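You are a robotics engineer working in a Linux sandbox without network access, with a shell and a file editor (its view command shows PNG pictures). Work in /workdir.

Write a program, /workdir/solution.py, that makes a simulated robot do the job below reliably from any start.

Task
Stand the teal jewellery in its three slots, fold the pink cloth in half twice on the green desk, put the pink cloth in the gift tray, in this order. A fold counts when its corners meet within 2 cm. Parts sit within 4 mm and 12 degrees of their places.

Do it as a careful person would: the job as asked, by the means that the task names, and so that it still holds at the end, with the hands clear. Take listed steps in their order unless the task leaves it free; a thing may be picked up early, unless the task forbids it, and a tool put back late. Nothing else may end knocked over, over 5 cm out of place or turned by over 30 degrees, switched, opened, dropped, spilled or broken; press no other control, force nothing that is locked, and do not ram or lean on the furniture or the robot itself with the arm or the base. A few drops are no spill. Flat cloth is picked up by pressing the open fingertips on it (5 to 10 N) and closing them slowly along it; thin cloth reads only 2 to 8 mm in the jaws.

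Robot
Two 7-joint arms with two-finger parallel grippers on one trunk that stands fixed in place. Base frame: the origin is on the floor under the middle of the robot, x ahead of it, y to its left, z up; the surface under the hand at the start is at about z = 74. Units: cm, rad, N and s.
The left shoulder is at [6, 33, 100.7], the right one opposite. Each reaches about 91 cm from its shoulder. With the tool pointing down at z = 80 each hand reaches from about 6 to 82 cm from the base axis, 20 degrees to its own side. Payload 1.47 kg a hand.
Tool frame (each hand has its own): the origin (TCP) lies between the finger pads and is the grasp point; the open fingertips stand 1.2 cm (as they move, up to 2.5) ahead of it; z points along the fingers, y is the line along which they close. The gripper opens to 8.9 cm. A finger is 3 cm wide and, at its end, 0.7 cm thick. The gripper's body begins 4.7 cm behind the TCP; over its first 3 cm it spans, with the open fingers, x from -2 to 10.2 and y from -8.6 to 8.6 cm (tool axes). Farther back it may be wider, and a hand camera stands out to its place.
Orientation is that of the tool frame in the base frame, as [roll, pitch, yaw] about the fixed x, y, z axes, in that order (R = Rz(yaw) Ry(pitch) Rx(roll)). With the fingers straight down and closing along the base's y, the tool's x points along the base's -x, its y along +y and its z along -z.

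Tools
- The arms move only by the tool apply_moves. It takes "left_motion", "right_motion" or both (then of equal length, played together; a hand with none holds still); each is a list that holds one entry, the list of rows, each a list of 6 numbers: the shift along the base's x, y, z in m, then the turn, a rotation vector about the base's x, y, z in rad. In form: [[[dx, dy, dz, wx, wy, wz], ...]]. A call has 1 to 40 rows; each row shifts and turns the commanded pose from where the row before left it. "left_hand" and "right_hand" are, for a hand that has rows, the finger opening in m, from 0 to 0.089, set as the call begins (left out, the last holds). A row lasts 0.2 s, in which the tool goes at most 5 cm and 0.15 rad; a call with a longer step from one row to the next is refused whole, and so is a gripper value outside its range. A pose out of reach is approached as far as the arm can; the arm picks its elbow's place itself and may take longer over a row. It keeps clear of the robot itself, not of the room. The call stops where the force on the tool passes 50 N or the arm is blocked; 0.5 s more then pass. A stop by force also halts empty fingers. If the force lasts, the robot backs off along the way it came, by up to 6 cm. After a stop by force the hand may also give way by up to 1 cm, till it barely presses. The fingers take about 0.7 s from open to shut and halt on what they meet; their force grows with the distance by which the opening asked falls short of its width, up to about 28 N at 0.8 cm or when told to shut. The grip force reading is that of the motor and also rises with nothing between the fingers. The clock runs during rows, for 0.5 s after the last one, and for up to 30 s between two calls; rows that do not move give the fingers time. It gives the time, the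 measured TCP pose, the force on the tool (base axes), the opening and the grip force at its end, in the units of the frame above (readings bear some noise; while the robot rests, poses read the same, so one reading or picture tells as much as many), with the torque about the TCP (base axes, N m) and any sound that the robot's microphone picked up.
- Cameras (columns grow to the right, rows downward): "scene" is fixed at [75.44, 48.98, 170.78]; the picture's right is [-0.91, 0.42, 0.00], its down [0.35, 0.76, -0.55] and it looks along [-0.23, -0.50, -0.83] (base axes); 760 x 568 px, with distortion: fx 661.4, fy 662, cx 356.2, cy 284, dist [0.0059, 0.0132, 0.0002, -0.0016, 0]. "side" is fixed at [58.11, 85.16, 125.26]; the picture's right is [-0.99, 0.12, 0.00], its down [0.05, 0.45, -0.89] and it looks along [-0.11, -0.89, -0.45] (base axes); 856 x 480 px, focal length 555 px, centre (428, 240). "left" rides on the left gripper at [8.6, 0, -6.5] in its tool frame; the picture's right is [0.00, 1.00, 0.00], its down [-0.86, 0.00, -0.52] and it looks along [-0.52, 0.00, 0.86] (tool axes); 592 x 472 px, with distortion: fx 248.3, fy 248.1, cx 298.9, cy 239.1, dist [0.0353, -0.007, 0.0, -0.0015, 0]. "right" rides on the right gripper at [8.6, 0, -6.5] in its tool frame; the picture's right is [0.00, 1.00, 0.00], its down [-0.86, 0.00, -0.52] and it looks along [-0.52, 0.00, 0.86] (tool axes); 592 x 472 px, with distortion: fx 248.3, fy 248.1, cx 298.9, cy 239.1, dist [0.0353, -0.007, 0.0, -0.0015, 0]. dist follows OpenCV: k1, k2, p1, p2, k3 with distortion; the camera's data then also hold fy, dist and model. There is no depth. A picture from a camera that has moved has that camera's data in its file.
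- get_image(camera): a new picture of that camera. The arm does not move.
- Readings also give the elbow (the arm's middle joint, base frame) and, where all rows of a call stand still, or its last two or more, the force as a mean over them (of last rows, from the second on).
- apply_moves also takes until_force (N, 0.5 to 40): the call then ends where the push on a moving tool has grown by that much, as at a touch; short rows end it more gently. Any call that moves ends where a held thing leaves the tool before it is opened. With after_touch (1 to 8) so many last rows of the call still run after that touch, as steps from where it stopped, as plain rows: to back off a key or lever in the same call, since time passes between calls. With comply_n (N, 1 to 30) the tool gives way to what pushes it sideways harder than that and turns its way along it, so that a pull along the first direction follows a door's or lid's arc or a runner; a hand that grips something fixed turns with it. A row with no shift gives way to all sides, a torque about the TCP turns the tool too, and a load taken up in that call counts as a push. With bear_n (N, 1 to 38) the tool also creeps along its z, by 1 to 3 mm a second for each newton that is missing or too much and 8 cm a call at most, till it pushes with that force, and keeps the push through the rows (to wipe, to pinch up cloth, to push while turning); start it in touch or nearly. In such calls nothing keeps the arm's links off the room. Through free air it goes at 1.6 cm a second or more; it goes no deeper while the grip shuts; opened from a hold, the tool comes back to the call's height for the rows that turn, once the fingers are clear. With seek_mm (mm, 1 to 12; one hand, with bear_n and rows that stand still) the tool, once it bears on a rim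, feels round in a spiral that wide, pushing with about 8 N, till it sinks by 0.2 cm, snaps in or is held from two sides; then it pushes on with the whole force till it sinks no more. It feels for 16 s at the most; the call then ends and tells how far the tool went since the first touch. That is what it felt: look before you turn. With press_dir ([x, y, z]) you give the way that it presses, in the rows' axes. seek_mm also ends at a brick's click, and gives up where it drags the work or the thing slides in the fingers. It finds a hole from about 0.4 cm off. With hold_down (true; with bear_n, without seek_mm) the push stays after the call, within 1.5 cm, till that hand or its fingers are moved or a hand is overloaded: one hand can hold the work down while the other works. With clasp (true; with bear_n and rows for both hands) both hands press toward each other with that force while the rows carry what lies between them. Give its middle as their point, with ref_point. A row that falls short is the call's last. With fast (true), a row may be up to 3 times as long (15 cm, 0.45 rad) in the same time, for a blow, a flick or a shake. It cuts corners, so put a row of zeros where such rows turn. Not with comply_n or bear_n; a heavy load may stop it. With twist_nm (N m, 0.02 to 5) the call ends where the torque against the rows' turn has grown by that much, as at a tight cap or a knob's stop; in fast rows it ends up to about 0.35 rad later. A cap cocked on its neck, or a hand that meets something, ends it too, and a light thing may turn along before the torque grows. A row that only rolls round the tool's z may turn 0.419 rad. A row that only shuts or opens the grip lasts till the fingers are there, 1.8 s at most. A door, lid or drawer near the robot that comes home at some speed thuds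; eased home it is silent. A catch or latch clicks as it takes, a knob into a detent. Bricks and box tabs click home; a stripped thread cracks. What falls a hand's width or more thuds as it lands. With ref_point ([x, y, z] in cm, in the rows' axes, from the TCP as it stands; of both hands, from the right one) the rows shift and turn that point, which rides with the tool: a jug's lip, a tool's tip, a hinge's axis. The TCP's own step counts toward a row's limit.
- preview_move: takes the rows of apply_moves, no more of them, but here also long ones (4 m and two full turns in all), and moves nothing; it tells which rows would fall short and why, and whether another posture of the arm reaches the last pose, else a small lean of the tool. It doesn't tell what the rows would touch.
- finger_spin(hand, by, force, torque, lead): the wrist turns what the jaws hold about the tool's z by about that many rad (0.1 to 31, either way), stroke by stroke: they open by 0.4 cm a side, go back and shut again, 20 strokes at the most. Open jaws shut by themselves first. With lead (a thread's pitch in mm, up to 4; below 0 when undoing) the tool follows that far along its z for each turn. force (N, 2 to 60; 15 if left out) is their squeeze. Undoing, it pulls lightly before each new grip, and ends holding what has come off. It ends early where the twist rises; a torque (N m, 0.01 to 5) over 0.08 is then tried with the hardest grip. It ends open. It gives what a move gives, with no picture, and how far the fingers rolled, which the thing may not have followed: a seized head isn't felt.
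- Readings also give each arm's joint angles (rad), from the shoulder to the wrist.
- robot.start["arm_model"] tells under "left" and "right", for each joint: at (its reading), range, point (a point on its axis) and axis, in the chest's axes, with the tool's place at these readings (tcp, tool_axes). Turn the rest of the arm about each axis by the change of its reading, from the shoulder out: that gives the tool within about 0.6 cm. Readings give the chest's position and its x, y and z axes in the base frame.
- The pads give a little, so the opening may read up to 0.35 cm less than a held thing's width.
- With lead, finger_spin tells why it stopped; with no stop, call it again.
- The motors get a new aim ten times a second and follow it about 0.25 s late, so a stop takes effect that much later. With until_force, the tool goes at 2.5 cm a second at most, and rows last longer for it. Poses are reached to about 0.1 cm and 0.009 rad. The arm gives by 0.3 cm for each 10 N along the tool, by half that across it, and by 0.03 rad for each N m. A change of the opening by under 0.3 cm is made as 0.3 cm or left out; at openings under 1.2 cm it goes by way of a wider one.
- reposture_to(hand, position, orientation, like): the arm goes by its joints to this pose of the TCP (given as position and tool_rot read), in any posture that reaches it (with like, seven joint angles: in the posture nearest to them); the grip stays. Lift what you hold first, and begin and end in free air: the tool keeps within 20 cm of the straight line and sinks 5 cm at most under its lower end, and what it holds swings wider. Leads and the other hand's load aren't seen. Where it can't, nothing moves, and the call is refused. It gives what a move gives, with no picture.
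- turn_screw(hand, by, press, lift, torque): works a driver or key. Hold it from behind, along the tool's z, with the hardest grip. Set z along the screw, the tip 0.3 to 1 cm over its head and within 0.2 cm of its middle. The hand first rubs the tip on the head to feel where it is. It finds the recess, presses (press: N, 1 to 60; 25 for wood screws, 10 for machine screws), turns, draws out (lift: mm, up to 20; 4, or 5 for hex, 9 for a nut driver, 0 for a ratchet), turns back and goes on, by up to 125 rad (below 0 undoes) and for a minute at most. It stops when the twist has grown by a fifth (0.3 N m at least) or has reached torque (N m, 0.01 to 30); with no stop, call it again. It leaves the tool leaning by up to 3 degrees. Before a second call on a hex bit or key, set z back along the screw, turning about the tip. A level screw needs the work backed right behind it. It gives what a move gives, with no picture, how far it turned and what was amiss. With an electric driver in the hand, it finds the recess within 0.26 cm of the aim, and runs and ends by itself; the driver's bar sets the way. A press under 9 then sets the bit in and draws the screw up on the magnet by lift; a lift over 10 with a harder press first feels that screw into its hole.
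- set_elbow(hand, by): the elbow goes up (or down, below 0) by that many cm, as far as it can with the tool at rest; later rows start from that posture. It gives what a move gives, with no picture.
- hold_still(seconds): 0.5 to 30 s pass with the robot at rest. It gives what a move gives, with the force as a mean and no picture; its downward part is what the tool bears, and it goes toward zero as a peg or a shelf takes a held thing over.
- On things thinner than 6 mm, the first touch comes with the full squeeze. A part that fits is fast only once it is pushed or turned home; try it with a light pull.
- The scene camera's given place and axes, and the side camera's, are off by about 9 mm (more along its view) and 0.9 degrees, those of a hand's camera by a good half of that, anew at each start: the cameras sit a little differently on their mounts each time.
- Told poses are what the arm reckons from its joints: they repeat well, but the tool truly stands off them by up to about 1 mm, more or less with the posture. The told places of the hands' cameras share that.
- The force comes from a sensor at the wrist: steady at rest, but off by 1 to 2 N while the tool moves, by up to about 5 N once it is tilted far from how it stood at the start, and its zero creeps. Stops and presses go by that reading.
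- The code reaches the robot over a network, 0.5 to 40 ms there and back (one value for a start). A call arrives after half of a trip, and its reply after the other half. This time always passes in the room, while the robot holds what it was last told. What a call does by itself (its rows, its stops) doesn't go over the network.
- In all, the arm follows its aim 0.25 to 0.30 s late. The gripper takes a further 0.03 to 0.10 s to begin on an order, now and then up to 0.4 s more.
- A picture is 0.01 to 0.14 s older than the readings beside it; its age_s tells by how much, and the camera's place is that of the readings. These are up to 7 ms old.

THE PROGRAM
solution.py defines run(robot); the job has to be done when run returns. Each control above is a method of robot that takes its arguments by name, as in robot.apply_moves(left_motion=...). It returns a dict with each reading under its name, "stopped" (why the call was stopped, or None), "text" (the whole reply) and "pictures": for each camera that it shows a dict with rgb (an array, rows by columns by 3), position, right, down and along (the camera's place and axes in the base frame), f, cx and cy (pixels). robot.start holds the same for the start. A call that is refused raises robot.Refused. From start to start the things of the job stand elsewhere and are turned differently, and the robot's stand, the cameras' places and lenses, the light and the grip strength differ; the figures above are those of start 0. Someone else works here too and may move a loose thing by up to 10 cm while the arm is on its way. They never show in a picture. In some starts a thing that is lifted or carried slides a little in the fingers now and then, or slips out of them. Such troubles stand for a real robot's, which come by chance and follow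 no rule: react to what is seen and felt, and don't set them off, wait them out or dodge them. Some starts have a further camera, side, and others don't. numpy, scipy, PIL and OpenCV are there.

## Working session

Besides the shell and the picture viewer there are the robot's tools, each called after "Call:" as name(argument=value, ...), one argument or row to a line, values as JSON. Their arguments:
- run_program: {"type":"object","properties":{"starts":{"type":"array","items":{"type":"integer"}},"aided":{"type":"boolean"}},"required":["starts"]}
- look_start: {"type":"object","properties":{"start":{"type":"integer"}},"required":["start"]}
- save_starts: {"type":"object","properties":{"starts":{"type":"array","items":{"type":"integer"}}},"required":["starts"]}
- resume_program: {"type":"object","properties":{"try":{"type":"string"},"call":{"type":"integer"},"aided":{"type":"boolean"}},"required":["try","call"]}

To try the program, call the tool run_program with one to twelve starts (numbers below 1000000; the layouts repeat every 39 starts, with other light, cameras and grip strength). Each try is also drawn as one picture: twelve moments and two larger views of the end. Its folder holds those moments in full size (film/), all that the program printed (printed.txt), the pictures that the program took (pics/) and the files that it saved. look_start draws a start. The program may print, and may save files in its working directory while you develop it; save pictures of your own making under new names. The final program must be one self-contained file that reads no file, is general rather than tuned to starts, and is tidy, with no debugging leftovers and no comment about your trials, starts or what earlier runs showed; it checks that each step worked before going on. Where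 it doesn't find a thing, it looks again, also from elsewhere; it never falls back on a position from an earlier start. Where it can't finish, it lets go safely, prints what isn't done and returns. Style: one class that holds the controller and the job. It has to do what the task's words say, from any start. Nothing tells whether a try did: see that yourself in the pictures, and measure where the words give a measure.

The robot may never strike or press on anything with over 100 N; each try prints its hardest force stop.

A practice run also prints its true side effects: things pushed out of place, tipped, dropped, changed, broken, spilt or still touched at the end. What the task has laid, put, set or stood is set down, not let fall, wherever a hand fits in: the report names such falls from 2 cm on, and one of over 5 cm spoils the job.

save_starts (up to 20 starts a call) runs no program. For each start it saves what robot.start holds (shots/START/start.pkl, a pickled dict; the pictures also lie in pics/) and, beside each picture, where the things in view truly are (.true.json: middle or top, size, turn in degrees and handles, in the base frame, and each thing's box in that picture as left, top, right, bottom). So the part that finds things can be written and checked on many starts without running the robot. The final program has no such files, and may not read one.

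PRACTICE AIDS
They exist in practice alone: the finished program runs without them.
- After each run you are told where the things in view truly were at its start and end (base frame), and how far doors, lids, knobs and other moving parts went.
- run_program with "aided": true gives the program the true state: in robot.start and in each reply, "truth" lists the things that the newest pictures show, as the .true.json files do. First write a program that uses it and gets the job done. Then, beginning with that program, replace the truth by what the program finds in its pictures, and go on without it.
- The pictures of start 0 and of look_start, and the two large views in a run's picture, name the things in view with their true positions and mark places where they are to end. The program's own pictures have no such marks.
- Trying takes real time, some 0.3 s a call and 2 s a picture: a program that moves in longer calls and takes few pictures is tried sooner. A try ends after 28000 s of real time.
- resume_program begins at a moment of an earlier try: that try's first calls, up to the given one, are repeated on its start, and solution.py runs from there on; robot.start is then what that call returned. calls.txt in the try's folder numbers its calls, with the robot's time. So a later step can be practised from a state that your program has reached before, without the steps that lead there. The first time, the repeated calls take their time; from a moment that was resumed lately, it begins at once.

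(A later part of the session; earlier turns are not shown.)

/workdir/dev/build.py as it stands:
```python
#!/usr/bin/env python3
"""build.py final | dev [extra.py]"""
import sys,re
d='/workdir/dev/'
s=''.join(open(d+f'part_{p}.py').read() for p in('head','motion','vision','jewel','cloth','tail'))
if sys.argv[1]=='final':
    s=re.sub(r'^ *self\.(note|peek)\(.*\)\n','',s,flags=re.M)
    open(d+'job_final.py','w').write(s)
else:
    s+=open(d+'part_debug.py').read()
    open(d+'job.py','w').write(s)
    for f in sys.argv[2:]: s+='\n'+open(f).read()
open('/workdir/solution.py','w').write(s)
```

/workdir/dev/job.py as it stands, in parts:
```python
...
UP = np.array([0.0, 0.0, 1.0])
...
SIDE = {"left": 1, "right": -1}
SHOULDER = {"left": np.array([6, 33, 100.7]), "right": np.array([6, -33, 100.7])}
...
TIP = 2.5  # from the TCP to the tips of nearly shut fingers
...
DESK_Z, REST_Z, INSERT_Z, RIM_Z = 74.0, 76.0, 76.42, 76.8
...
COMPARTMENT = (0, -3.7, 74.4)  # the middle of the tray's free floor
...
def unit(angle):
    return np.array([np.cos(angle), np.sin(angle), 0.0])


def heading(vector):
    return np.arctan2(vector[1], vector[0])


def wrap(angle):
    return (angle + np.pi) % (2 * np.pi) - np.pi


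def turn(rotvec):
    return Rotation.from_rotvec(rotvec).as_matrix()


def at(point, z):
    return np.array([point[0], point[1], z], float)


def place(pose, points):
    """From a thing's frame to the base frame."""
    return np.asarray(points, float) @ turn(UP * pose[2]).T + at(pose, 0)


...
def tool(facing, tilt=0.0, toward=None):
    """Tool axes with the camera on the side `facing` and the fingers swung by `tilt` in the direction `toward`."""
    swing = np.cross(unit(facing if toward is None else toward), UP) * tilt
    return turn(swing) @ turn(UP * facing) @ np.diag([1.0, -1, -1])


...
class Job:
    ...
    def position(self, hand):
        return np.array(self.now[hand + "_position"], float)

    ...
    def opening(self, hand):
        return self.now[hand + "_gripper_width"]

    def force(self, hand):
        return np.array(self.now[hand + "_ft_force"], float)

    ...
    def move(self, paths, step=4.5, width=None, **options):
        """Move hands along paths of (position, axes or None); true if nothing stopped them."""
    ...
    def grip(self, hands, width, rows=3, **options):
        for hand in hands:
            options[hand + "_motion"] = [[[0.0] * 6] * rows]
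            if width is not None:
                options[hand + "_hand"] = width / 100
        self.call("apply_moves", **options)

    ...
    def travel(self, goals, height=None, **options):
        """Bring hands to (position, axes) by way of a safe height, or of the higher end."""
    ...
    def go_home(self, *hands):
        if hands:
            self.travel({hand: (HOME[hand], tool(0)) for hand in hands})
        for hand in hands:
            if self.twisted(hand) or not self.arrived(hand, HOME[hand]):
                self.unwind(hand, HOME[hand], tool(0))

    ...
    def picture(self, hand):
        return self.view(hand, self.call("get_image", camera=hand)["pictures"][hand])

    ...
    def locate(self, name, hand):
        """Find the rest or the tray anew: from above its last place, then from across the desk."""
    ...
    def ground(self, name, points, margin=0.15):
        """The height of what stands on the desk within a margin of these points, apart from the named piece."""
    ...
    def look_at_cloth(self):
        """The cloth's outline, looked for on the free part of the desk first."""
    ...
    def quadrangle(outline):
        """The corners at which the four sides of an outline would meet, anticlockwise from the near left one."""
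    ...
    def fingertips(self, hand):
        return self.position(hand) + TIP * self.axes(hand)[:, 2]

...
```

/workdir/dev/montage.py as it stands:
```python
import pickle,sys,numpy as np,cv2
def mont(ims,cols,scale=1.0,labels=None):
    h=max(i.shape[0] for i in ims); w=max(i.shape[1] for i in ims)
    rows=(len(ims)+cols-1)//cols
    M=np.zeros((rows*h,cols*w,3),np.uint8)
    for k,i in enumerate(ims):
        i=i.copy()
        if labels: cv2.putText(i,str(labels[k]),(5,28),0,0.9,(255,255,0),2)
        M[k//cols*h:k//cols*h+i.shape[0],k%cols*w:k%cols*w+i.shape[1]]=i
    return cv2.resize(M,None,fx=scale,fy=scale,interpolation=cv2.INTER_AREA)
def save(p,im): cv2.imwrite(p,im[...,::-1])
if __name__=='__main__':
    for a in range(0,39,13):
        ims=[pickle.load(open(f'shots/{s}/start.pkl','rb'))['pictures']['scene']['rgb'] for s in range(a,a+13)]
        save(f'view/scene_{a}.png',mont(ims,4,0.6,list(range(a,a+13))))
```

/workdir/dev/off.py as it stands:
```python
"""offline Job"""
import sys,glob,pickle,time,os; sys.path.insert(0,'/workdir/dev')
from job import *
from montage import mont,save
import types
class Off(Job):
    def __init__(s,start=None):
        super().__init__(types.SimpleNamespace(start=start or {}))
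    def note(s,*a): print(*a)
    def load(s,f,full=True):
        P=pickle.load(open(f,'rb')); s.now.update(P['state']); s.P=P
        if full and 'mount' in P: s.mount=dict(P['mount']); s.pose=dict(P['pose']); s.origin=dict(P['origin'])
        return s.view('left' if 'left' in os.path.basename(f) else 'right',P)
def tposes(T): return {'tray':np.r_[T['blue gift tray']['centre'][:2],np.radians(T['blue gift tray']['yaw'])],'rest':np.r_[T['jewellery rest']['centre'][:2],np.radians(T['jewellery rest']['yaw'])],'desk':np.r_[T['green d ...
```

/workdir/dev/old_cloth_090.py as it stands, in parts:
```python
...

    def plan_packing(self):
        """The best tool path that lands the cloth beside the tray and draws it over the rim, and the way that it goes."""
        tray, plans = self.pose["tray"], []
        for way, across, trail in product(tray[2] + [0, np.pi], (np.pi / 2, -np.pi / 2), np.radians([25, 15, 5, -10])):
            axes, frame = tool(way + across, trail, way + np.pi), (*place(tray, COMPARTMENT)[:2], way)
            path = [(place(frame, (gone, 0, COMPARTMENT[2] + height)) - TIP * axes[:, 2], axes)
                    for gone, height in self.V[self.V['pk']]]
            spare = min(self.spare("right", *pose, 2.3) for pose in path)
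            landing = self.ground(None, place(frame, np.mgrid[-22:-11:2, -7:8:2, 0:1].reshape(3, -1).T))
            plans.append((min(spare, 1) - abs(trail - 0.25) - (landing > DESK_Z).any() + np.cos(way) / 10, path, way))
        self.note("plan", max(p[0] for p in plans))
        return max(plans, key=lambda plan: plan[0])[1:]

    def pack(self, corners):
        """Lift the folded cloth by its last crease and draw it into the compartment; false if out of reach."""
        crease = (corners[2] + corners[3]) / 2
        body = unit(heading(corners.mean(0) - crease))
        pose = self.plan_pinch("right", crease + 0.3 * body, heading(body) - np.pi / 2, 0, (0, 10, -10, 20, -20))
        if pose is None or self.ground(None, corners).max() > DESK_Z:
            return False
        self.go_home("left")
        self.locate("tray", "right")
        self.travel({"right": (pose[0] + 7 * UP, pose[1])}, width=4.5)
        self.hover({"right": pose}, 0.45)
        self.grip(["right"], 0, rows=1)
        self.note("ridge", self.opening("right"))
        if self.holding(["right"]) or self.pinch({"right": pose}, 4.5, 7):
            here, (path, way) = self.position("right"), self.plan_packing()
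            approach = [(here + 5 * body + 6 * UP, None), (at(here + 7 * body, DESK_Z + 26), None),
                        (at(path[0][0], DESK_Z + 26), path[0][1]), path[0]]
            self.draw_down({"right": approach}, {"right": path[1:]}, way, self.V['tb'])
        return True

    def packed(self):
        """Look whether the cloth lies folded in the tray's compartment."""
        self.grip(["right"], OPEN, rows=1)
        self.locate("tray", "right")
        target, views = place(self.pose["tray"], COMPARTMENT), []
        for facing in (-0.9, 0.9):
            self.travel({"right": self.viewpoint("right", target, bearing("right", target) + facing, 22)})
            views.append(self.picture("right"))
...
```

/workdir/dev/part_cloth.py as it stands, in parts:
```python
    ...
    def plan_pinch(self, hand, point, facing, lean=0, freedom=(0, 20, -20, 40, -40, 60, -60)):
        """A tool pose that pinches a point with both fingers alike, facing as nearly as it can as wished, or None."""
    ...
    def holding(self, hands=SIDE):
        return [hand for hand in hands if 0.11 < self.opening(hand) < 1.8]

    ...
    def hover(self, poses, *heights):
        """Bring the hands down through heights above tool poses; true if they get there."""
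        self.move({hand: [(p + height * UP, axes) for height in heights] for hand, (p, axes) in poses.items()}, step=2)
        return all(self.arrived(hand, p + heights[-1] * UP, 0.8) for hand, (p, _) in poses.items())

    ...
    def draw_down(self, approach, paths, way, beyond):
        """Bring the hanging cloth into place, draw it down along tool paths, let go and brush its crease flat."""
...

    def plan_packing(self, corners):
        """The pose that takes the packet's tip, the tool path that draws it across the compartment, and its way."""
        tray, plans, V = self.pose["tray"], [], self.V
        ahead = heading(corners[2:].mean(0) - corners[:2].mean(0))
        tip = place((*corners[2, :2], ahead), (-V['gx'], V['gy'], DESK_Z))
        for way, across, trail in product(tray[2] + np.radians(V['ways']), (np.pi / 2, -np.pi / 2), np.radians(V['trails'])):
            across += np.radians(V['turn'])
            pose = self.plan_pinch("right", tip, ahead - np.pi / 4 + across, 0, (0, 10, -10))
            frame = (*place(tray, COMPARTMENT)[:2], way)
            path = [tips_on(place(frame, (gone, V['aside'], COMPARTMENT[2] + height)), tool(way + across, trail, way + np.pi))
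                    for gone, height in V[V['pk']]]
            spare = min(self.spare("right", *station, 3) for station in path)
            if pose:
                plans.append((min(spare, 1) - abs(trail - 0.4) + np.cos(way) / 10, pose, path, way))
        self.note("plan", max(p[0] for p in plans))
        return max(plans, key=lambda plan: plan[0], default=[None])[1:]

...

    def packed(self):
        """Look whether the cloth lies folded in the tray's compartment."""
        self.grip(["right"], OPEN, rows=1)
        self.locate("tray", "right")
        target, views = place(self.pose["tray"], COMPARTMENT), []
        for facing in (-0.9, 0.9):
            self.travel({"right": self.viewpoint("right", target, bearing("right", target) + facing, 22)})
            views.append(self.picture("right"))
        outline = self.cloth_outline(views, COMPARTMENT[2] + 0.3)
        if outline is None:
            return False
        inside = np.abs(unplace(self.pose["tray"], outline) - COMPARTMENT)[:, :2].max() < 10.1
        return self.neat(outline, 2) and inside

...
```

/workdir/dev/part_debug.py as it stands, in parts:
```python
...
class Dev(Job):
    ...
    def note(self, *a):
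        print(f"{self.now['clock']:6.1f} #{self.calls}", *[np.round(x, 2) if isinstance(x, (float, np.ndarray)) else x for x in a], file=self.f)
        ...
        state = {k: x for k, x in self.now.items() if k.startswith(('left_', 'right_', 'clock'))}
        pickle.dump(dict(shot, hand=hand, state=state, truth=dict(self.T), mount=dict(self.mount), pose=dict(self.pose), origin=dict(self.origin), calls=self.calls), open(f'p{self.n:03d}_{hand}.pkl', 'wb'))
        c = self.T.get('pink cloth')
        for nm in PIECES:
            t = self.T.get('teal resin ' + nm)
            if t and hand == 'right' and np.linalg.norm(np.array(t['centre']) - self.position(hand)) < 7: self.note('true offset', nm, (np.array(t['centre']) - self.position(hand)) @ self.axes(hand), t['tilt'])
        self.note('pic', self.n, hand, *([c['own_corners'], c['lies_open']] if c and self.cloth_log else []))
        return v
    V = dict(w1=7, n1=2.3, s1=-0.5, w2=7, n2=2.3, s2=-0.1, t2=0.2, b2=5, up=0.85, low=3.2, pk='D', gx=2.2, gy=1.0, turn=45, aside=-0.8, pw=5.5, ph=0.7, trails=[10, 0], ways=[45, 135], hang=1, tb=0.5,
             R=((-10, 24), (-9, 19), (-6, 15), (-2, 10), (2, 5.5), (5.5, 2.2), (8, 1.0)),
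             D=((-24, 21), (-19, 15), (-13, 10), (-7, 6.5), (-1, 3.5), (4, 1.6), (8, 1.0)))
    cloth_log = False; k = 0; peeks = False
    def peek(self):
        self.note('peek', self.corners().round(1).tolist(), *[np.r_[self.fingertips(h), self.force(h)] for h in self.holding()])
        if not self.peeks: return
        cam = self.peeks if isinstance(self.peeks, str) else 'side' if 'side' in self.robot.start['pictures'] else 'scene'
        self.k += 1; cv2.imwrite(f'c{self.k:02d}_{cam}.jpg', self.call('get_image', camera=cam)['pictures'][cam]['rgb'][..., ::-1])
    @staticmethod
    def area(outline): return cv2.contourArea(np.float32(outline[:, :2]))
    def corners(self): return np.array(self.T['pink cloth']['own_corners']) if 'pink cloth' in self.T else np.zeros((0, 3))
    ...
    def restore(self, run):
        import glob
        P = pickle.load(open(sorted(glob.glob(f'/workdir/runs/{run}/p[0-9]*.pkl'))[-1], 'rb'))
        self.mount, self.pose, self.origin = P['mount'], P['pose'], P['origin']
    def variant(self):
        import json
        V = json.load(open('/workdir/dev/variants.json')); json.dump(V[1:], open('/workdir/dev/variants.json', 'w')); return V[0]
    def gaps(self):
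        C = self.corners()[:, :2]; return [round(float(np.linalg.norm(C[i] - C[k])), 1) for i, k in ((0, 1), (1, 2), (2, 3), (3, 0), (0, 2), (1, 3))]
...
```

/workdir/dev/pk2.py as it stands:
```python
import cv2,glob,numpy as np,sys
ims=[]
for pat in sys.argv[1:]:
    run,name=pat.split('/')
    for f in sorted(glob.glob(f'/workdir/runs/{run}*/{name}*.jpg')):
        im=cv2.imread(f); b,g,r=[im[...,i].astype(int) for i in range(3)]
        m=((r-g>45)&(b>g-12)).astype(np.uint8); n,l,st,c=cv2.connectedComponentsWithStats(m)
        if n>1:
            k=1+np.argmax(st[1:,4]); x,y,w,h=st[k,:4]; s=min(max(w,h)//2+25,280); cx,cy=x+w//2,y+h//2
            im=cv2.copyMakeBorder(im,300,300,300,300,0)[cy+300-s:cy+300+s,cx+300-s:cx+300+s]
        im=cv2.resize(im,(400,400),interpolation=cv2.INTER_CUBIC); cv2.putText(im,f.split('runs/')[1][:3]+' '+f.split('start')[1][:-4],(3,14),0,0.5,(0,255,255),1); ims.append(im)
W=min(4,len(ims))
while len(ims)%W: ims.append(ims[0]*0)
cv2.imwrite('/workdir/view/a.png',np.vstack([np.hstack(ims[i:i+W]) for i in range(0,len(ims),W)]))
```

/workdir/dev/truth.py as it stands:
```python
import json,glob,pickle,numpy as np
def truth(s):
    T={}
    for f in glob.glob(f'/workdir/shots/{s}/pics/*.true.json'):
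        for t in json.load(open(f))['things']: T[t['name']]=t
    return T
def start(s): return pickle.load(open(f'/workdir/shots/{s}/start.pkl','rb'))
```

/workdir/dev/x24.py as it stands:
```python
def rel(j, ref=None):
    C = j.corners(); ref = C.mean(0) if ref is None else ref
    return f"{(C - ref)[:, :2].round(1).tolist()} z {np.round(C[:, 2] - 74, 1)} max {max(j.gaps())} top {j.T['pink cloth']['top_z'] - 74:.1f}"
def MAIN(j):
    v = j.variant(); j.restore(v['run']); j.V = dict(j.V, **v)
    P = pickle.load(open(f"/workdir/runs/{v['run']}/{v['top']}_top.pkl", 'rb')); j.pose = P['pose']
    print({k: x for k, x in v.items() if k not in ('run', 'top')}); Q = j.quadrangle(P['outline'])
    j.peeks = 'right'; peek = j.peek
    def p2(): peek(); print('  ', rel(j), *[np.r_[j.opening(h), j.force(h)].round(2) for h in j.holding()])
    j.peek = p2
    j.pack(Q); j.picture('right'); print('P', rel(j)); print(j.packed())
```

View /workdir/view/a.png

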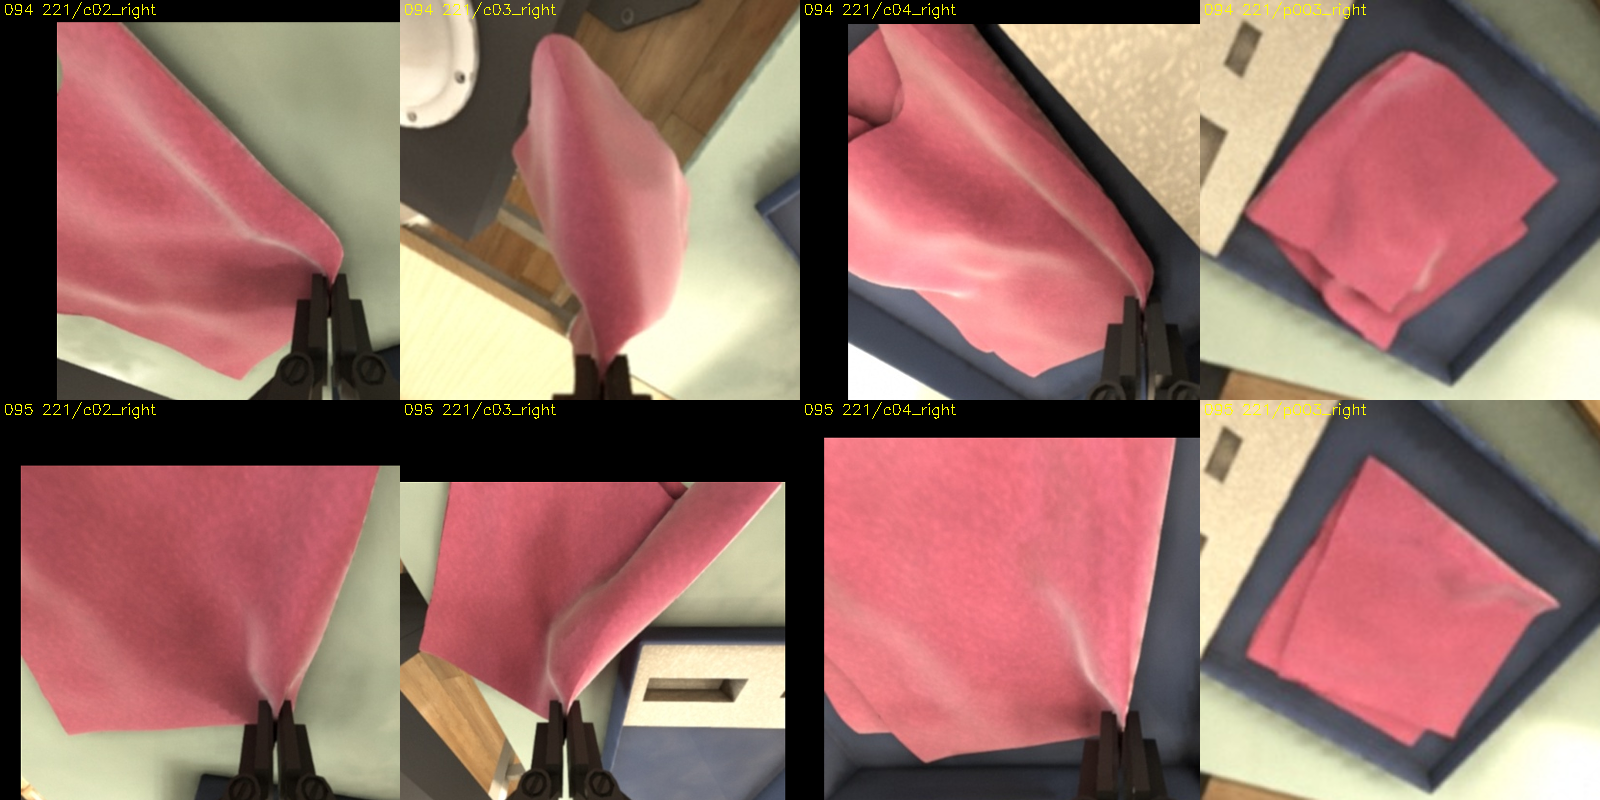

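```bash
cd /workdir; python3 - <<'E'
p='/workdir/dev/part_cloth.py'; s=open(p).read()
a=s.index('    def plan_packing(self, corners):'); b=s.index('    def packed(self):')
s=s[:a]+'''    def plan_packing(self):
        """The best tool path that lands the cloth beside the tray and draws it over the rim, and the way that it goes."""
        tray, plans = self.pose["tray"], []
        for way, across, trail in product(tray[2] + [0, np.pi], (np.pi / 2, -np.pi / 2), np.radians(self.V['trails'])):
            axes, frame = tool(way + across, trail, way + np.pi), (*place(tray, COMPARTMENT)[:2], way)
            path = [(place(frame, (gone, 0, COMPARTMENT[2] + height)) - TIP * axes[:, 2], axes)
                    for gone, height in self.V[self.V['pk']]]
            spare = min(self.spare("right", *pose, 2.3) for pose in path)
            landing = self.ground(None, place(frame, np.mgrid[-22:-11:2, -7:8:2, 0:1].reshape(3, -1).T))
            plans.append((min(spare, 1) - abs(trail - 0.4) - (landing > DESK_Z).any() + np.cos(way) / 10, path, way))
        self.note("plan", max(p[0] for p in plans))
        return max(plans, key=lambda plan: plan[0])[1:]

    def pack(self, corners):
        """Lift the folded cloth by its last crease and draw it into the compartment; false if out of reach.

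        Only the tip where the creases cross stands up to be taken, so the jaws work their way on from there.
        """
        V, ahead = self.V, heading(corners[2:].mean(0) - corners[:2].mean(0))
        poses = [self.plan_pinch("right", place((*corners[2, :2], ahead), (-V['gx'], along, DESK_Z)), ahead + np.pi / 2, 0, [0])
                 for along in V['gy']]
        if None in poses or self.ground(None, corners).max() > DESK_Z:
            return False
        self.go_home("left")
        self.locate("tray", "right")
        self.travel({"right": (poses[0][0] + 7 * UP, poses[0][1])}, width=V['pw'])
        for k, pose in enumerate(poses):
            if k:
                self.grip(["right"], V['pw'], rows=1)
            self.hover({"right": pose}, V['pu'], V['ph'])
            if k == len(poses) - 1: self.peek()
            self.grip(["right"], 0, rows=1)
            self.note("ridge", self.opening("right"))
            self.peek()
        if self.holding(["right"]):
            here, body, (path, way) = self.position("right"), -unit(ahead), self.plan_packing()
            approach = [(here + 1 * body + 4 * UP, None), (here + 4 * body + 9 * UP, None), (at(here + 8 * body, DESK_Z + 26), None),
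                        (at(path[0][0], DESK_Z + 26), path[0][1]), path[0]]
            self.draw_down({"right": approach}, {"right": path[1:]}, way, self.V['tb'])
        return True

'''+s[b:]
open(p,'w').write(s)
p='/workdir/dev/part_debug.py'; s=open(p).read()
s=s.replace("gx=2.2, gy=1.0, turn=45, aside=-0.8, pw=5.5, ph=0.7,","gx=2.2, gy=[1.0, 3.1, 5.2, 7.2], pw=5.2, ph=0.6, pu=1.6,").replace("trails=[10, 0], ways=[45, 135], hang=1, tb=0.5","trails=[25, 15, 5, -10], tb=2")
s=s.replace("D=((-24, 21), (-19, 15), (-13, 10), (-7, 6.5), (-1, 3.5), (4, 1.6), (8, 1.0)))","D=((-24, 15), (-19, 11.2), (-14, 7.5), (-10, 5.5), (-7, 4), (-3, 2), (4.5, 1.0)))")
s=s.replace("R=((-10, 24), (-9, 19), (-6, 15), (-2, 10), (2, 5.5), (5.5, 2.2), (8, 1.0))","R=((-14, 19), (-13, 13), (-10, 12.4), (-7.5, 10.2), (-6.5, 7.5), (-5, 4.5), (-3, 2.5), (-1, 1), (4.5, 1.0))")
open(p,'w').write(s)
E
python3 dev/build.py dev dev/x24.py; cat > dev/variants.json <<'E'
[{"run":"091_start221","top":"c02"}]
E
```

```text
(no output)
```

Call:
resume_program(
  try="091_start221",
  call=239,
  aided=true,
)

```text
start 221: the program ran to its end; ended at 579 s after 35 calls; force stops 0; side effects: none; picture: runs/096_start221/film.png
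truly, at the start (base frame, cm): blue gift tray middle [49.5, -17.7, 75.4], turned -14.0 degrees; teal resin bangle middle [37.5, 26.7, 78.2], turned 100.0 degrees; teal resin ring middle [38.8, 19.4, 76.5], turned 100.0 degrees; teal resin pendant middle [39.7, 14.2, 76.7], turned 100.0 degrees; pink cloth middle [61.8, 19.8, 75.6], its own corners [[64.3, 10.0, 74.1], [56.7, 16.1, 74.1], [64.7, 31.3, 74.1], [68.5, 28.9, 74.1]], 27% lying open; green desk top [54.9, -6.2, 74.0], turned -90.0 degrees; gift tray top [48.6, -21.3, 74.4], turned -14.0 degrees; jewellery rest middle [38.4, 21.5, 75.0], turned -80.0 degrees; door lever middle [82.2, 56.2, 102.1], turned to -0.0 degrees (shut 0.0, open 40.0)
truly, at the end (base frame, cm): blue gift tray middle [49.5, -17.7, 75.4], turned -14.0 degrees; teal resin bangle middle [68.1, -18.7, 78.2], turned 70.0 degrees; teal resin ring middle [65.4, -26.0, 76.5], turned 70.0 degrees; teal resin pendant middle [63.5, -30.9, 76.7], turned 69.0 degrees; pink cloth middle [47.6, -20.6, 74.8], its own corners [[46.0, -11.6, 74.5], [41.9, -11.9, 75.2], [41.3, -12.0, 75.4], [43.8, -12.6, 74.7]], 29% lying open; green desk top [54.9, -6.2, 74.0], turned -90.0 degrees; gift tray top [48.6, -21.3, 74.4], turned -14.0 degrees; jewellery rest middle [66.1, -24.1, 75.0], turned -110.0 degrees
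truly, parts that move: door lever turns from 0 (shut) to 40 (open) degrees: -0 at the start, -0 to -0 on the way, -0 at the end
{}
   [[-0.1, 0.2], [0.4, 0.1], [0.0, 0.0], [-0.5, -0.4]] z [0.7 0.5 0.6 0.7] max 1.0 top 2.3 [ 0.29  0.4  -0.1   1.8 ]
   [[0.0, 0.2], [0.5, 0.2], [0.0, -0.0], [-0.5, -0.3]] z [0.7 0.6 0.6 0.7] max 1.1 top 2.4 [ 0.32  0.   -0.1   1.3 ]
   [[0.0, 0.1], [0.4, 0.2], [0.0, 0.0], [-0.5, -0.4]] z [0.7 0.6 0.6 0.7] max 1.1 top 2.4 [ 0.29  0.4  -0.1   1.8 ]
   [[0.0, 0.1], [0.4, 0.2], [0.0, 0.0], [-0.6, -0.3]] z [0.7 0.5 0.6 0.7] max 1.1 top 2.5
   [[0.5, 0.3], [0.1, 0.1], [-0.2, -0.1], [-0.5, -0.4]] z [0.4 0.5 0.6 0.7] max 1.2 top 2.9 [ 0.29  0.   -0.1   3.1 ]
   [[0.4, 1.3], [0.6, -0.5], [0.2, -1.3], [-1.0, 0.4]] z [5.2 1.3 0.2 3.2] max 2.6 top 17.0 [0.25 0.1  0.6  0.3 ]
   [[2.8, 0.4], [-1.4, 0.1], [-2.0, 0.0], [0.5, -0.6]] z [0.5 1.2 1.4 0.7] max 4.7 top 3.1 [ 0.29 -0.9   0.2   4.1 ]
P [[2.8, 0.4], [-1.4, 0.1], [-2.0, 0.0], [0.5, -0.6]] z [0.5 1.2 1.4 0.7] max 4.7 top 2.4
False
```

```bash
cd /workdir; python3 dev/pk2.py 096/c0[1-7] 096/p003
```

```text
(no output)
```

View /workdir/view/a.png

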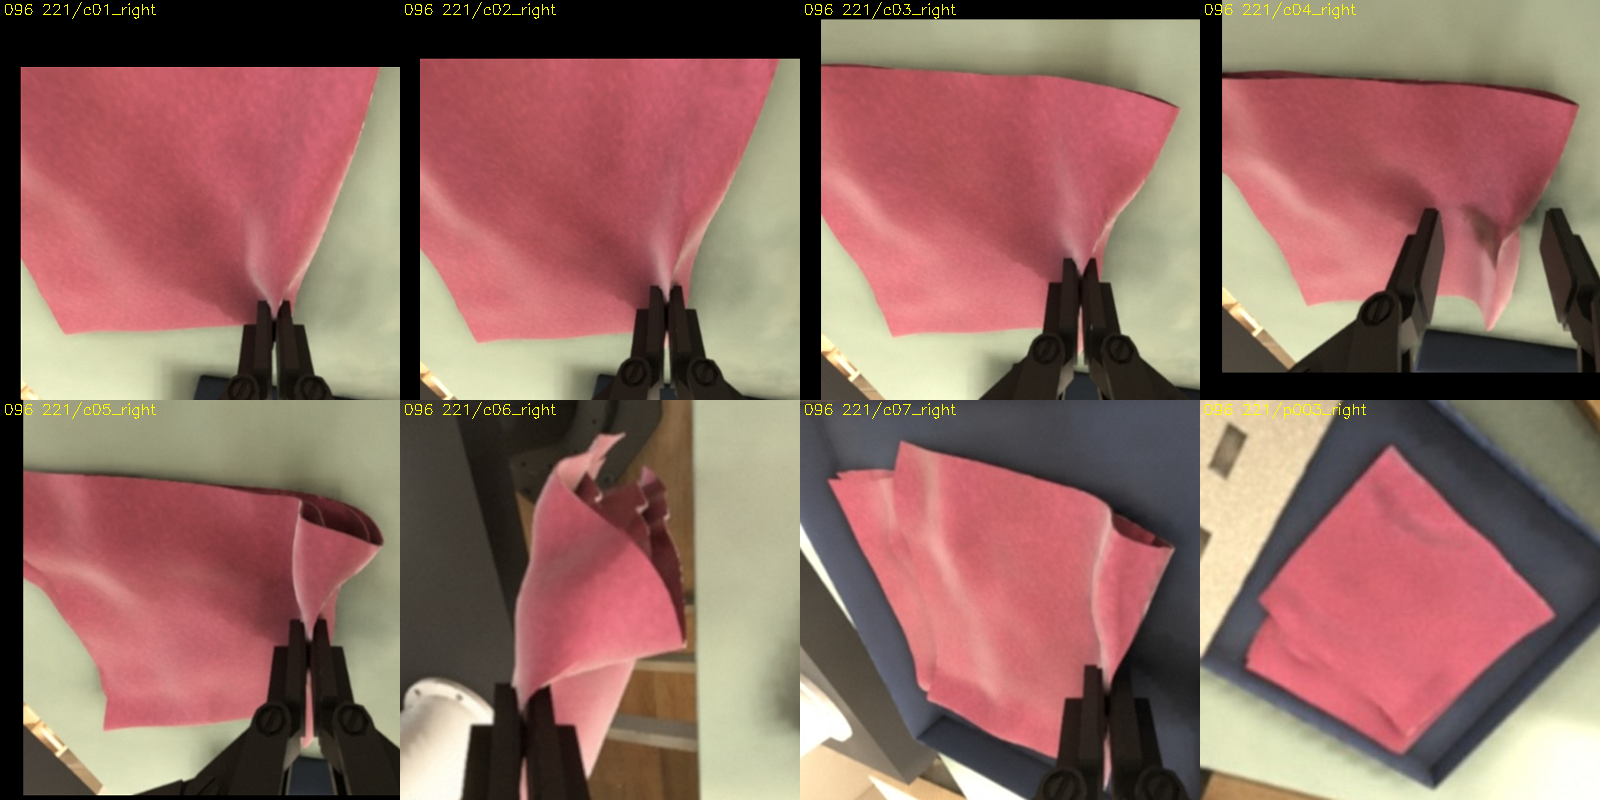

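```bash
cd /workdir; grep -E '#(1[2-9]|2[01]) ' runs/091_start221/log.txt | cut -c1-100; cd dev; python3 - <<'E'
from off import *
from truth import *
out=[]
for n in range(39):
    P=tposes(truth(n)); c=place(P['tray'],COMPARTMENT)
    out.append((round(np.linalg.norm((c-SHOULDER['left'])[:2])),n,int(P['desk'][0]-25),c[:2].round().astype(int).tolist(),round(np.degrees(wrap(P['tray'][2]))), round(P['desk'][1])))
for o in sorted(out): print(o,end=' ')
E
grep -n "def " part_jewel.py part_vision.py | cut -c1-110
```

```text
    499.7 #12 apply l n3 [46.99 17.72 76.03] F [-1.4 -0.2  9.6] w 7.12 3.4 q [-0.14  0.33  0.48  2.3
    499.7 #12 apply r n3 [46.9   8.15 76.27] F [-1.5 -0.4  8.6] w 7.12 3.1 q [0.5  0.57 0.26 2.02 0.
    501.7 #13 apply l n1 [47.11 17.66 76.72] F [-0.1 -0.6  8.8] w 2.03 0.7 q [-0.15  0.3   0.48  2.3
    501.7 #13 apply r n1 [47.09  8.22 76.92] F [0.4 0.5 8.9] w 2.2 0.1 q [0.5  0.56 0.26 2.01 0.42 0
 501.7 #13 shut 2.03 2.2
 501.7 #13 peek [[35.1, 20.1, 74.1], [59.3, 20.2, 74.1], [59.2, 20.4, 74.1], [35.0, 19.7, 74.1]]
    502.6 #14 apply l n1 [46.89 17.77 77.12] F [ 0.   0.  -0.1] w 2.36 0.0 q [-0.16  0.29  0.5   2.3
    502.6 #14 apply r n1 [46.78  8.05 77.06] F [ 0.   0.4 -0.1] w 2.17 0.0 q [0.5  0.55 0.26 2.02 0.
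    508.2 #15 apply l n1 [46.87 17.78 77.1 ] F [-0.2 -0.7 -0.2] w 0.36 25.9 q [-0.16  0.29  0.49  2.
    508.2 #15 apply r n1 [46.8   8.07 77.09] F [-0.1  1.   0.2] w 0.32 12.3 q [0.5  0.55 0.26 2.02 0
 508.2 #15 peek [[35.5, 20.2, 74.1], [58.5, 20.0, 74.1], [58.4, 20.1, 74.1], [35.3, 19.8, 74.1]] [46
    509.3 #16 apply l n3 [46.83 17.77 79.01] F [-0.3 -0.6  0. ] w 0.36 26.0 q [-0.18  0.23  0.52  2.
    509.3 #16 apply r n3 [46.78  8.04 79.36] F [-0.3  0.7 -0.4] w 0.32 11.8 q [0.51 0.49 0.24 2.02 0
 509.3 #16 PINCH ['left', 'right'] 0.36 0.32
    514.4 #17 apply l n22 [24.41 15.75 91.63] F [-0.5 -1.5 -0.2] w 0.36 26.4 q [ 0.05 -0.68  0.54  2
    514.4 #17 apply r n22 [24.37  6.03 92.07] F [ 0.2  2.  -0.2] w 0.32 11.7 q [ 0.64 -0.2   0.35  2
 515.4 #18 peek [[23.0, 17.7, 78.2], [23.7, 16.7, 78.0], [23.6, 17.8, 77.4], [22.7, 17.0, 77.4]] [23
    519.7 #19 apply l n19 [47.43 15.84 79.39] F [-1.5 -1.3 -0.2] w 0.36 25.5 q [-0.15  0.38  0.53  2
    519.7 #19 apply r n19 [47.46  5.99 79.64] F [0.  1.9 0.1] w 0.32 12.1 q [0.48 0.54 0.17 1.88 0.5
 519.7 #19 peek [[36.4, 18.2, 74.6], [36.9, 18.0, 74.5], [36.5, 17.8, 74.6], [36.0, 17.5, 74.6]] [46
    521.1 #20 apply l n3 [47.39 15.88 79.43] F [-0.5  0.  -0.3] w 2.28 0.1 q [-0.15  0.38  0.53  2.1
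    521.1 #20 apply r n3 [47.4   5.97 79.71] F [0.1 0.6 0. ] w 2.32 0.1 q [0.48 0.54 0.17 1.88 0.5  
    524.0 #21 apply l n12 [52.45 21.9  91.5 ] F [-0.7 -0.1 -0.4] w 2.28 0.0 q [-0.26  0.26  0.52  1.
    524.0 #21 apply r n12 [52.46 -0.1  91.74] F [0.1 0.6 0. ] w 2.32 0.1 q [0.38 0.38 0.1  1.73 0.44
(69, 26, 29, [49, -21], -14, -6) (71, 11, 24, [50, -22], -137, -6) (73, 16, 29, [58, -18], 147, -11) (73, 30, 29, [48, -26], -149, -6) (74, 18, 39, [60, -17], -112, -6) (74, 33, 34, [56, -21], -121, -6) (75, 15, 29, [54, -25], -89, -6) (75, 27, 24, [44, -32], -8, -6) (76, 10, 34, [54, -26], -178, -21) (76, 28, 34, [57, -23], -87, -16) (77, 20, 34, [57, -25], 153, -6) (77, 29, 34, [58, -24], -165, -6) (79, 1, 39, [64, -20], -151, -11) (79, 23, 34, [64, -21], 90, -6) (81, 3, 29, [49, -36], -14, -11) (81, 6, 39, [70, -17], 155, -6) (81, 37, 39, [60, -27], -18, -11) (83, 14, 39, [66, -25], -48, -11) (83, 21, 34, [59, -32], 59, -6) (83, 36, 39, [68, -22], 135, -6) (84, 7, 34, [60, -31], 28, -6) (85, 2, 34, [58, -35], 175, -6) (85, 4, 29, [57, -35], 21, -16) (85, 35, 44, [73, -20], 21, -6) (88, 8, 34, [58, -38], -46, -6) (88, 17, 34, [61, -36], 78, -6) (88, 19, 34, [58, -38], -141, -16) (88, 32, 39, [70, -27], 136, -11) (89, 31, 34, [56, -41], -7, -11) (89, 34, 39, [58, -39], -45, -16) (92, 12, 34, [63, -39], 7, -6) (92, 38, 24, [53, -46], 74, -16) (93, 25, 29, [58, -44], 107, -21) (94, 0, 39, [64, -41], -33, -6) (94, 22, 49, [76, -29], 76, -11) (94, 24, 34, [62, -43], 18, -16) (95, 9, 49, [77, -31], 50, -1) (96, 13, 49, [66, -42], 0, -6) (113, 5, 39, [70, -60], 92, -21) part_jewel.py:3:    def stand(self, name, pose=None):
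part_jewel.py:8:    def seat(self, name):
part_jewel.py:13:    def others(self, name):
part_jewel.py:18:    def rims(self, view, name, centre, axis):
part_jewel.py:26:    def silhouette(self, view, name, centre, axis):
part_jewel.py:32:    def likeness(self, view, name, centre, axis):
part_jewel.py:38:    def teal_blobs(self, view, name):
part_jewel.py:47:    def fit_piece(self, views, name, near, shape, starts):
part_jewel.py:58:        def misfits(x):
part_jewel.py:67:    def spot_stray(self, name, near):
part_jewel.py:86:    def find_stray(self, name, near):
part_jewel.py:88:        def shape(x):
part_jewel.py:108:    def holds(self, hand, width):
part_jewel.py:111:    def take(self, hand, position, axes, width, opening):
part_jewel.py:124:    def face_pose(self, name, centre, facing, tilt):
part_jewel.py:130:    def plan_piece(self, name, *places):
part_jewel.py:132:        def best(centre, axis, tilt):
part_jewel.py:143:    def look_closely(self, thing, position, axes, back, height, **options):
part_jewel.py:155:    def on_rest(self, name):
part_jewel.py:169:    def take_by_faces(self, name, centre, axis):
part_jewel.py:178:    def ground(self, name, points, margin=0.15):
part_jewel.py:190:    def headroom(self, name, position, axes, opening):
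part_jewel.py:197:    def take_across(self, hand, name, centre, axis):
part_jewel.py:214:    def set_down(self, hand, name):
part_jewel.py:226:    def hand_over(self, name, offset):
part_jewel.py:251:    def take_stray(self, name, near):
part_jewel.py:266:    def feel_into_slot(self, name, home, axes):
part_jewel.py:287:    def insert(self, name, offset):
part_jewel.py:312:    def in_slot(self, name):
part_jewel.py:323:    def stand_piece(self, name):
part_jewel.py:345:    def stand_jewellery(self):
part_jewel.py:359:    def plan_hold(self, name, goal, view=None):
part_jewel.py:364:        def hold(point, facing, tilt):
part_jewel.py:365:            def tool_pose(pose):
part_jewel.py:380:    def relocate(self, name, goal, lift):
part_jewel.py:407:    def lift_between(self, start, goal):
part_jewel.py:415:    def park_rest(self):
part_jewel.py:436:    def put_back(self):
part_vision.py:3:    def picture(self, hand):
part_vision.py:6:    def view(self, hand, shot):
part_vision.py:28:    def camera(self, view, mount=None):
part_vision.py:33:    def project(self, view, points, mount=None):
part_vision.py:45:    def sample(image, pixels):
part_vision.py:50:    def from_above(self, view, low, high, cell, z, *layers):
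part_vision.py:57:    def on_desk(self, points, margin=0.0):
part_vision.py:60:    def match(self, view, name, centre, span, yaws, cell):
part_vision.py:71:        def slide(layer, stencil):
part_vision.py:94:    def edges(self, view, name, pose, reach):
part_vision.py:127:    def misfit(self, edges, pose, mount=None):
part_vision.py:131:    def fit(self, view, name, pose, reaches=(0.8, 0.4, 0.2), share=0.55):
part_vision.py:141:    def search(self, view, name):
part_vision.py:156:    def find_desk(self, views):
part_vision.py:171:    def calibrate(self, views):
part_vision.py:185:        def unpack(x):
part_vision.py:188:        def misfits(x):
part_vision.py:199:    def overview(self, hand, y):
part_vision.py:202:    def locate(self, name, hand):
part_vision.py:217:    def survey(self):
```

```bash
cd /workdir; cat > dev/x25.py <<'E'
def rel(j, ref=None):
    C = j.corners(); ref = C.mean(0) if ref is None else ref
    return f"{(C - ref)[:, :2].round(1).tolist()} z {np.round(C[:, 2] - 74, 1)} max {max(j.gaps())} top {j.T['pink cloth']['top_z'] - 74:.1f}"
def MAIN(j):
    v = j.variant(); j.restore(v['run']); j.V = dict(j.V, **v)
    P = pickle.load(open(f"/workdir/runs/{v['run']}/{v['top']}_top.pkl", 'rb')); j.pose = P['pose']
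    print({k: x for k, x in v.items() if k not in ('run', 'top')})
    j.peeks = 'left'; peek = j.peek
    def p2(): peek(); print('  ', rel(j), *[np.r_[j.opening(h), j.force(h)].round(2) for h in j.holding()])
    j.peek = p2
    def step(dx, z, tilt=0, **k):
        R = turn([0, np.radians(tilt), 0])
        j.move({h: [(at(j.fingertips(h) + [dx, 0, 0], 74 + z) - TIP * (R @ j.axes(h))[:, 2], R @ j.axes(h))] for h in SIDE}, step=1, **k)
    for s in v['release']:
        if s == 'peek': j.peek()
        elif isinstance(s, list): step(*s)
        else: j.grip(SIDE, s, rows=2)
    j.move({hand: [(j.position(hand) + s, None) for s in (5 * UP, [0, 6 * SIDE[hand], 12])] for hand in SIDE}, step=1.8)
    j.peek(); j.peeks = 'right'
    Q = j.quadrangle(j.look_at_cloth()); print('F2', rel(j), np.linalg.norm(Q - np.roll(Q, 1, 0), axis=1))
    j.pack(Q); j.picture('right'); print('P', rel(j))
E
python3 dev/build.py dev dev/x25.py; cat > dev/variants.json <<'E'
[{"run":"091_start221","top":"c02","release":[[0,2.5],3.5],"gy":[7.2],"gx":1.2,"ph":1.2,"pu":3,"pw":6},
 {"run":"091_start221","top":"c02","release":[[0,2.6],1.3,[1.6,1.9],[2.4,0.5],0,"peek",[0,0.5,-30],3.5],"gy":[7.2],"gx":0.7,"ph":0.6,"pu":3,"pw":5}]
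E
```

```text
(no output)
```

Call:
resume_program(
  try="091_start221",
  call=234,
  aided=true,
)

```text
start 221: the program ran to its end; ended at 558 s after 23 calls; force stops 0; side effects: none; picture: runs/097_start221/film.png
truly, at the start (base frame, cm): blue gift tray middle [49.5, -17.7, 75.4], turned -14.0 degrees; teal resin bangle middle [37.5, 26.7, 78.2], turned 100.0 degrees; teal resin ring middle [38.8, 19.4, 76.5], turned 100.0 degrees; teal resin pendant middle [39.7, 14.2, 76.7], turned 100.0 degrees; pink cloth middle [61.8, 19.8, 75.6], its own corners [[64.3, 10.0, 74.1], [56.7, 16.1, 74.1], [64.7, 31.3, 74.1], [68.5, 28.9, 74.1]], 27% lying open; green desk top [54.9, -6.2, 74.0], turned -90.0 degrees; gift tray top [48.6, -21.3, 74.4], turned -14.0 degrees; jewellery rest middle [38.4, 21.5, 75.0], turned -80.0 degrees; door lever middle [82.2, 56.2, 102.1], turned to -0.0 degrees (shut 0.0, open 40.0)
truly, at the end (base frame, cm): blue gift tray middle [49.5, -17.7, 75.4], turned -14.0 degrees; teal resin bangle middle [68.1, -18.7, 78.2], turned 70.0 degrees; teal resin ring middle [65.4, -26.0, 76.5], turned 70.0 degrees; teal resin pendant middle [63.5, -30.9, 76.7], turned 69.0 degrees; pink cloth middle [47.1, -20.5, 74.8], its own corners [[43.5, -12.4, 74.8], [41.1, -12.1, 75.2], [40.8, -12.2, 75.4], [42.7, -12.8, 74.8]], 27% lying open; green desk top [54.9, -6.2, 74.0], turned -90.0 degrees; gift tray top [48.6, -21.3, 74.4], turned -14.0 degrees; jewellery rest middle [66.1, -24.1, 75.0], turned -110.0 degrees
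truly, parts that move: door lever turns from 0 (shut) to 40 (open) degrees: -0 at the start, -0 to -0 on the way, -0 at the end
{'release': [[0, 2.5], 3.5], 'gy': [7.2], 'gx': 1.2, 'ph': 1.2, 'pu': 3, 'pw': 6}
   [[-0.1, 0.3], [0.4, 0.1], [0.0, -0.1], [-0.5, -0.4]] z [0.6 0.5 0.6 0.7] max 1.0 top 2.2
F2 [[-0.1, 0.3], [0.4, 0.1], [0.0, -0.1], [-0.5, -0.4]] z [0.6 0.5 0.6 0.7] max 1.0 top 2.2 [14.83 14.79 14.39 14.54]
   [[-0.1, 0.3], [0.4, 0.1], [0.0, -0.1], [-0.5, -0.4]] z [0.6 0.5 0.6 0.7] max 1.0 top 2.2
   [[0.2, 0.1], [0.2, 0.2], [-0.1, 0.0], [-0.4, -0.4]] z [0.7 0.7 0.8 0.8] max 0.8 top 2.6 [ 0.25 -0.1   0.1   0.6 ]
   [[-0.9, 0.9], [1.2, -0.6], [0.7, -0.9], [-1.0, 0.4]] z [3.9 0.8 0.1 2.8] max 2.6 top 16.8 [0.25 0.2  0.7  0.4 ]
   [[1.4, -0.0], [-0.9, 0.3], [-1.2, 0.2], [0.6, -0.4]] z [0.7 1.2 1.4 0.8] max 2.6 top 2.9 [ 0.25 -1.1   0.8   3.5 ]
P [[1.5, -0.0], [-0.9, 0.3], [-1.2, 0.2], [0.7, -0.4]] z [0.8 1.2 1.4 0.8] max 2.7 top 2.2
```

Call:
resume_program(
  try="091_start221",
  call=234,
  aided=true,
)

```text
start 221: the program ran to its end; ended at 568 s after 29 calls; force stops 0; side effects: none; picture: runs/098_start221/film.png
truly, at the start (base frame, cm): blue gift tray middle [49.5, -17.7, 75.4], turned -14.0 degrees; teal resin bangle middle [37.5, 26.7, 78.2], turned 100.0 degrees; teal resin ring middle [38.8, 19.4, 76.5], turned 100.0 degrees; teal resin pendant middle [39.7, 14.2, 76.7], turned 100.0 degrees; pink cloth middle [61.8, 19.8, 75.6], its own corners [[64.3, 10.0, 74.1], [56.7, 16.1, 74.1], [64.7, 31.3, 74.1], [68.5, 28.9, 74.1]], 27% lying open; green desk top [54.9, -6.2, 74.0], turned -90.0 degrees; gift tray top [48.6, -21.3, 74.4], turned -14.0 degrees; jewellery rest middle [38.4, 21.5, 75.0], turned -80.0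 degrees; door lever middle [82.2, 56.2, 102.1], turned to -0.0 degrees (shut 0.0, open 40.0)
truly, at the end (base frame, cm): blue gift tray middle [49.5, -17.7, 75.4], turned -14.0 degrees; teal resin bangle middle [68.1, -18.7, 78.2], turned 70.0 degrees; teal resin ring middle [65.4, -26.0, 76.5], turned 70.0 degrees; teal resin pendant middle [63.5, -30.9, 76.7], turned 69.0 degrees; pink cloth middle [44.1, -21.0, 75.7], its own corners [[45.4, -12.2, 74.5], [41.8, -14.5, 76.7], [29.9, -21.2, 74.5], [32.3, -25.9, 76.8]], 32% lying open; green desk top [54.9, -6.2, 74.0], turned -90.0 degrees; gift tray top [48.6, -21.3, 74.4], turned -14.0 degrees; jewellery rest middle [66.1, -24.1, 75.0], turned -110.0 degrees
truly, parts that move: door lever turns from 0 (shut) to 40 (open) degrees: -0 at the start, -0 to -0 on the way, -0 at the end
{'release': [[0, 2.6], 1.3, [1.6, 1.9], [2.4, 0.5], 0, 'peek', [0, 0.5, -30], 3.5], 'gy': [7.2], 'gx': 0.7, 'ph': 0.6, 'pu': 3, 'pw': 5}
   [[-0.0, 0.2], [0.4, 0.2], [-0.0, -0.1], [-0.3, -0.3]] z [0.7 0.6 0.7 0.7] max 0.9 top 2.6 [ 0.36 -0.9  -0.3   1.7 ] [ 0.4 -0.2  1.1  3.9]
   [[0.0, 0.2], [0.3, 0.2], [0.0, -0.1], [-0.4, -0.4]] z [0.5 0.4 0.4 0.5] max 0.9 top 2.1
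F2 [[0.0, 0.2], [0.3, 0.2], [0.0, -0.1], [-0.4, -0.4]] z [0.5 0.4 0.4 0.5] max 0.9 top 2.1 [14.77 15.   13.86 14.15]
   [[0.0, 0.2], [0.3, 0.2], [0.0, -0.1], [-0.4, -0.4]] z [0.5 0.4 0.4 0.5] max 0.9 top 2.1
   [[0.6, 0.3], [0.0, 0.2], [-0.3, -0.1], [-0.4, -0.4]] z [0.4 0.5 0.6 0.7] max 1.2 top 2.5 [0.65 0.3  0.   1.5 ]
   [[1.2, 6.2], [-1.8, 4.5], [3.1, -3.4], [-2.6, -7.2]] z [ 4.1  1.2 -8.3 -5.5] max 13.9 top 17.1 [0.21 0.2  0.7  0.3 ]
   [[8.1, 6.3], [4.5, 3.9], [-7.4, -2.7], [-5.1, -7.4]] z [0.5 2.7 0.5 2.5] max 19.0 top 4.9 [0.21 0.2  0.8  0.8 ]
P [[8.1, 6.2], [4.5, 3.9], [-7.4, -2.8], [-5.0, -7.4]] z [0.5 2.7 0.5 2.8] max 19.0 top 4.6
```

```bash
cd /workdir; python3 dev/pk2.py 097/c0[13456] 097/p005 098/c0[124567]
```

```text
(no output)
```

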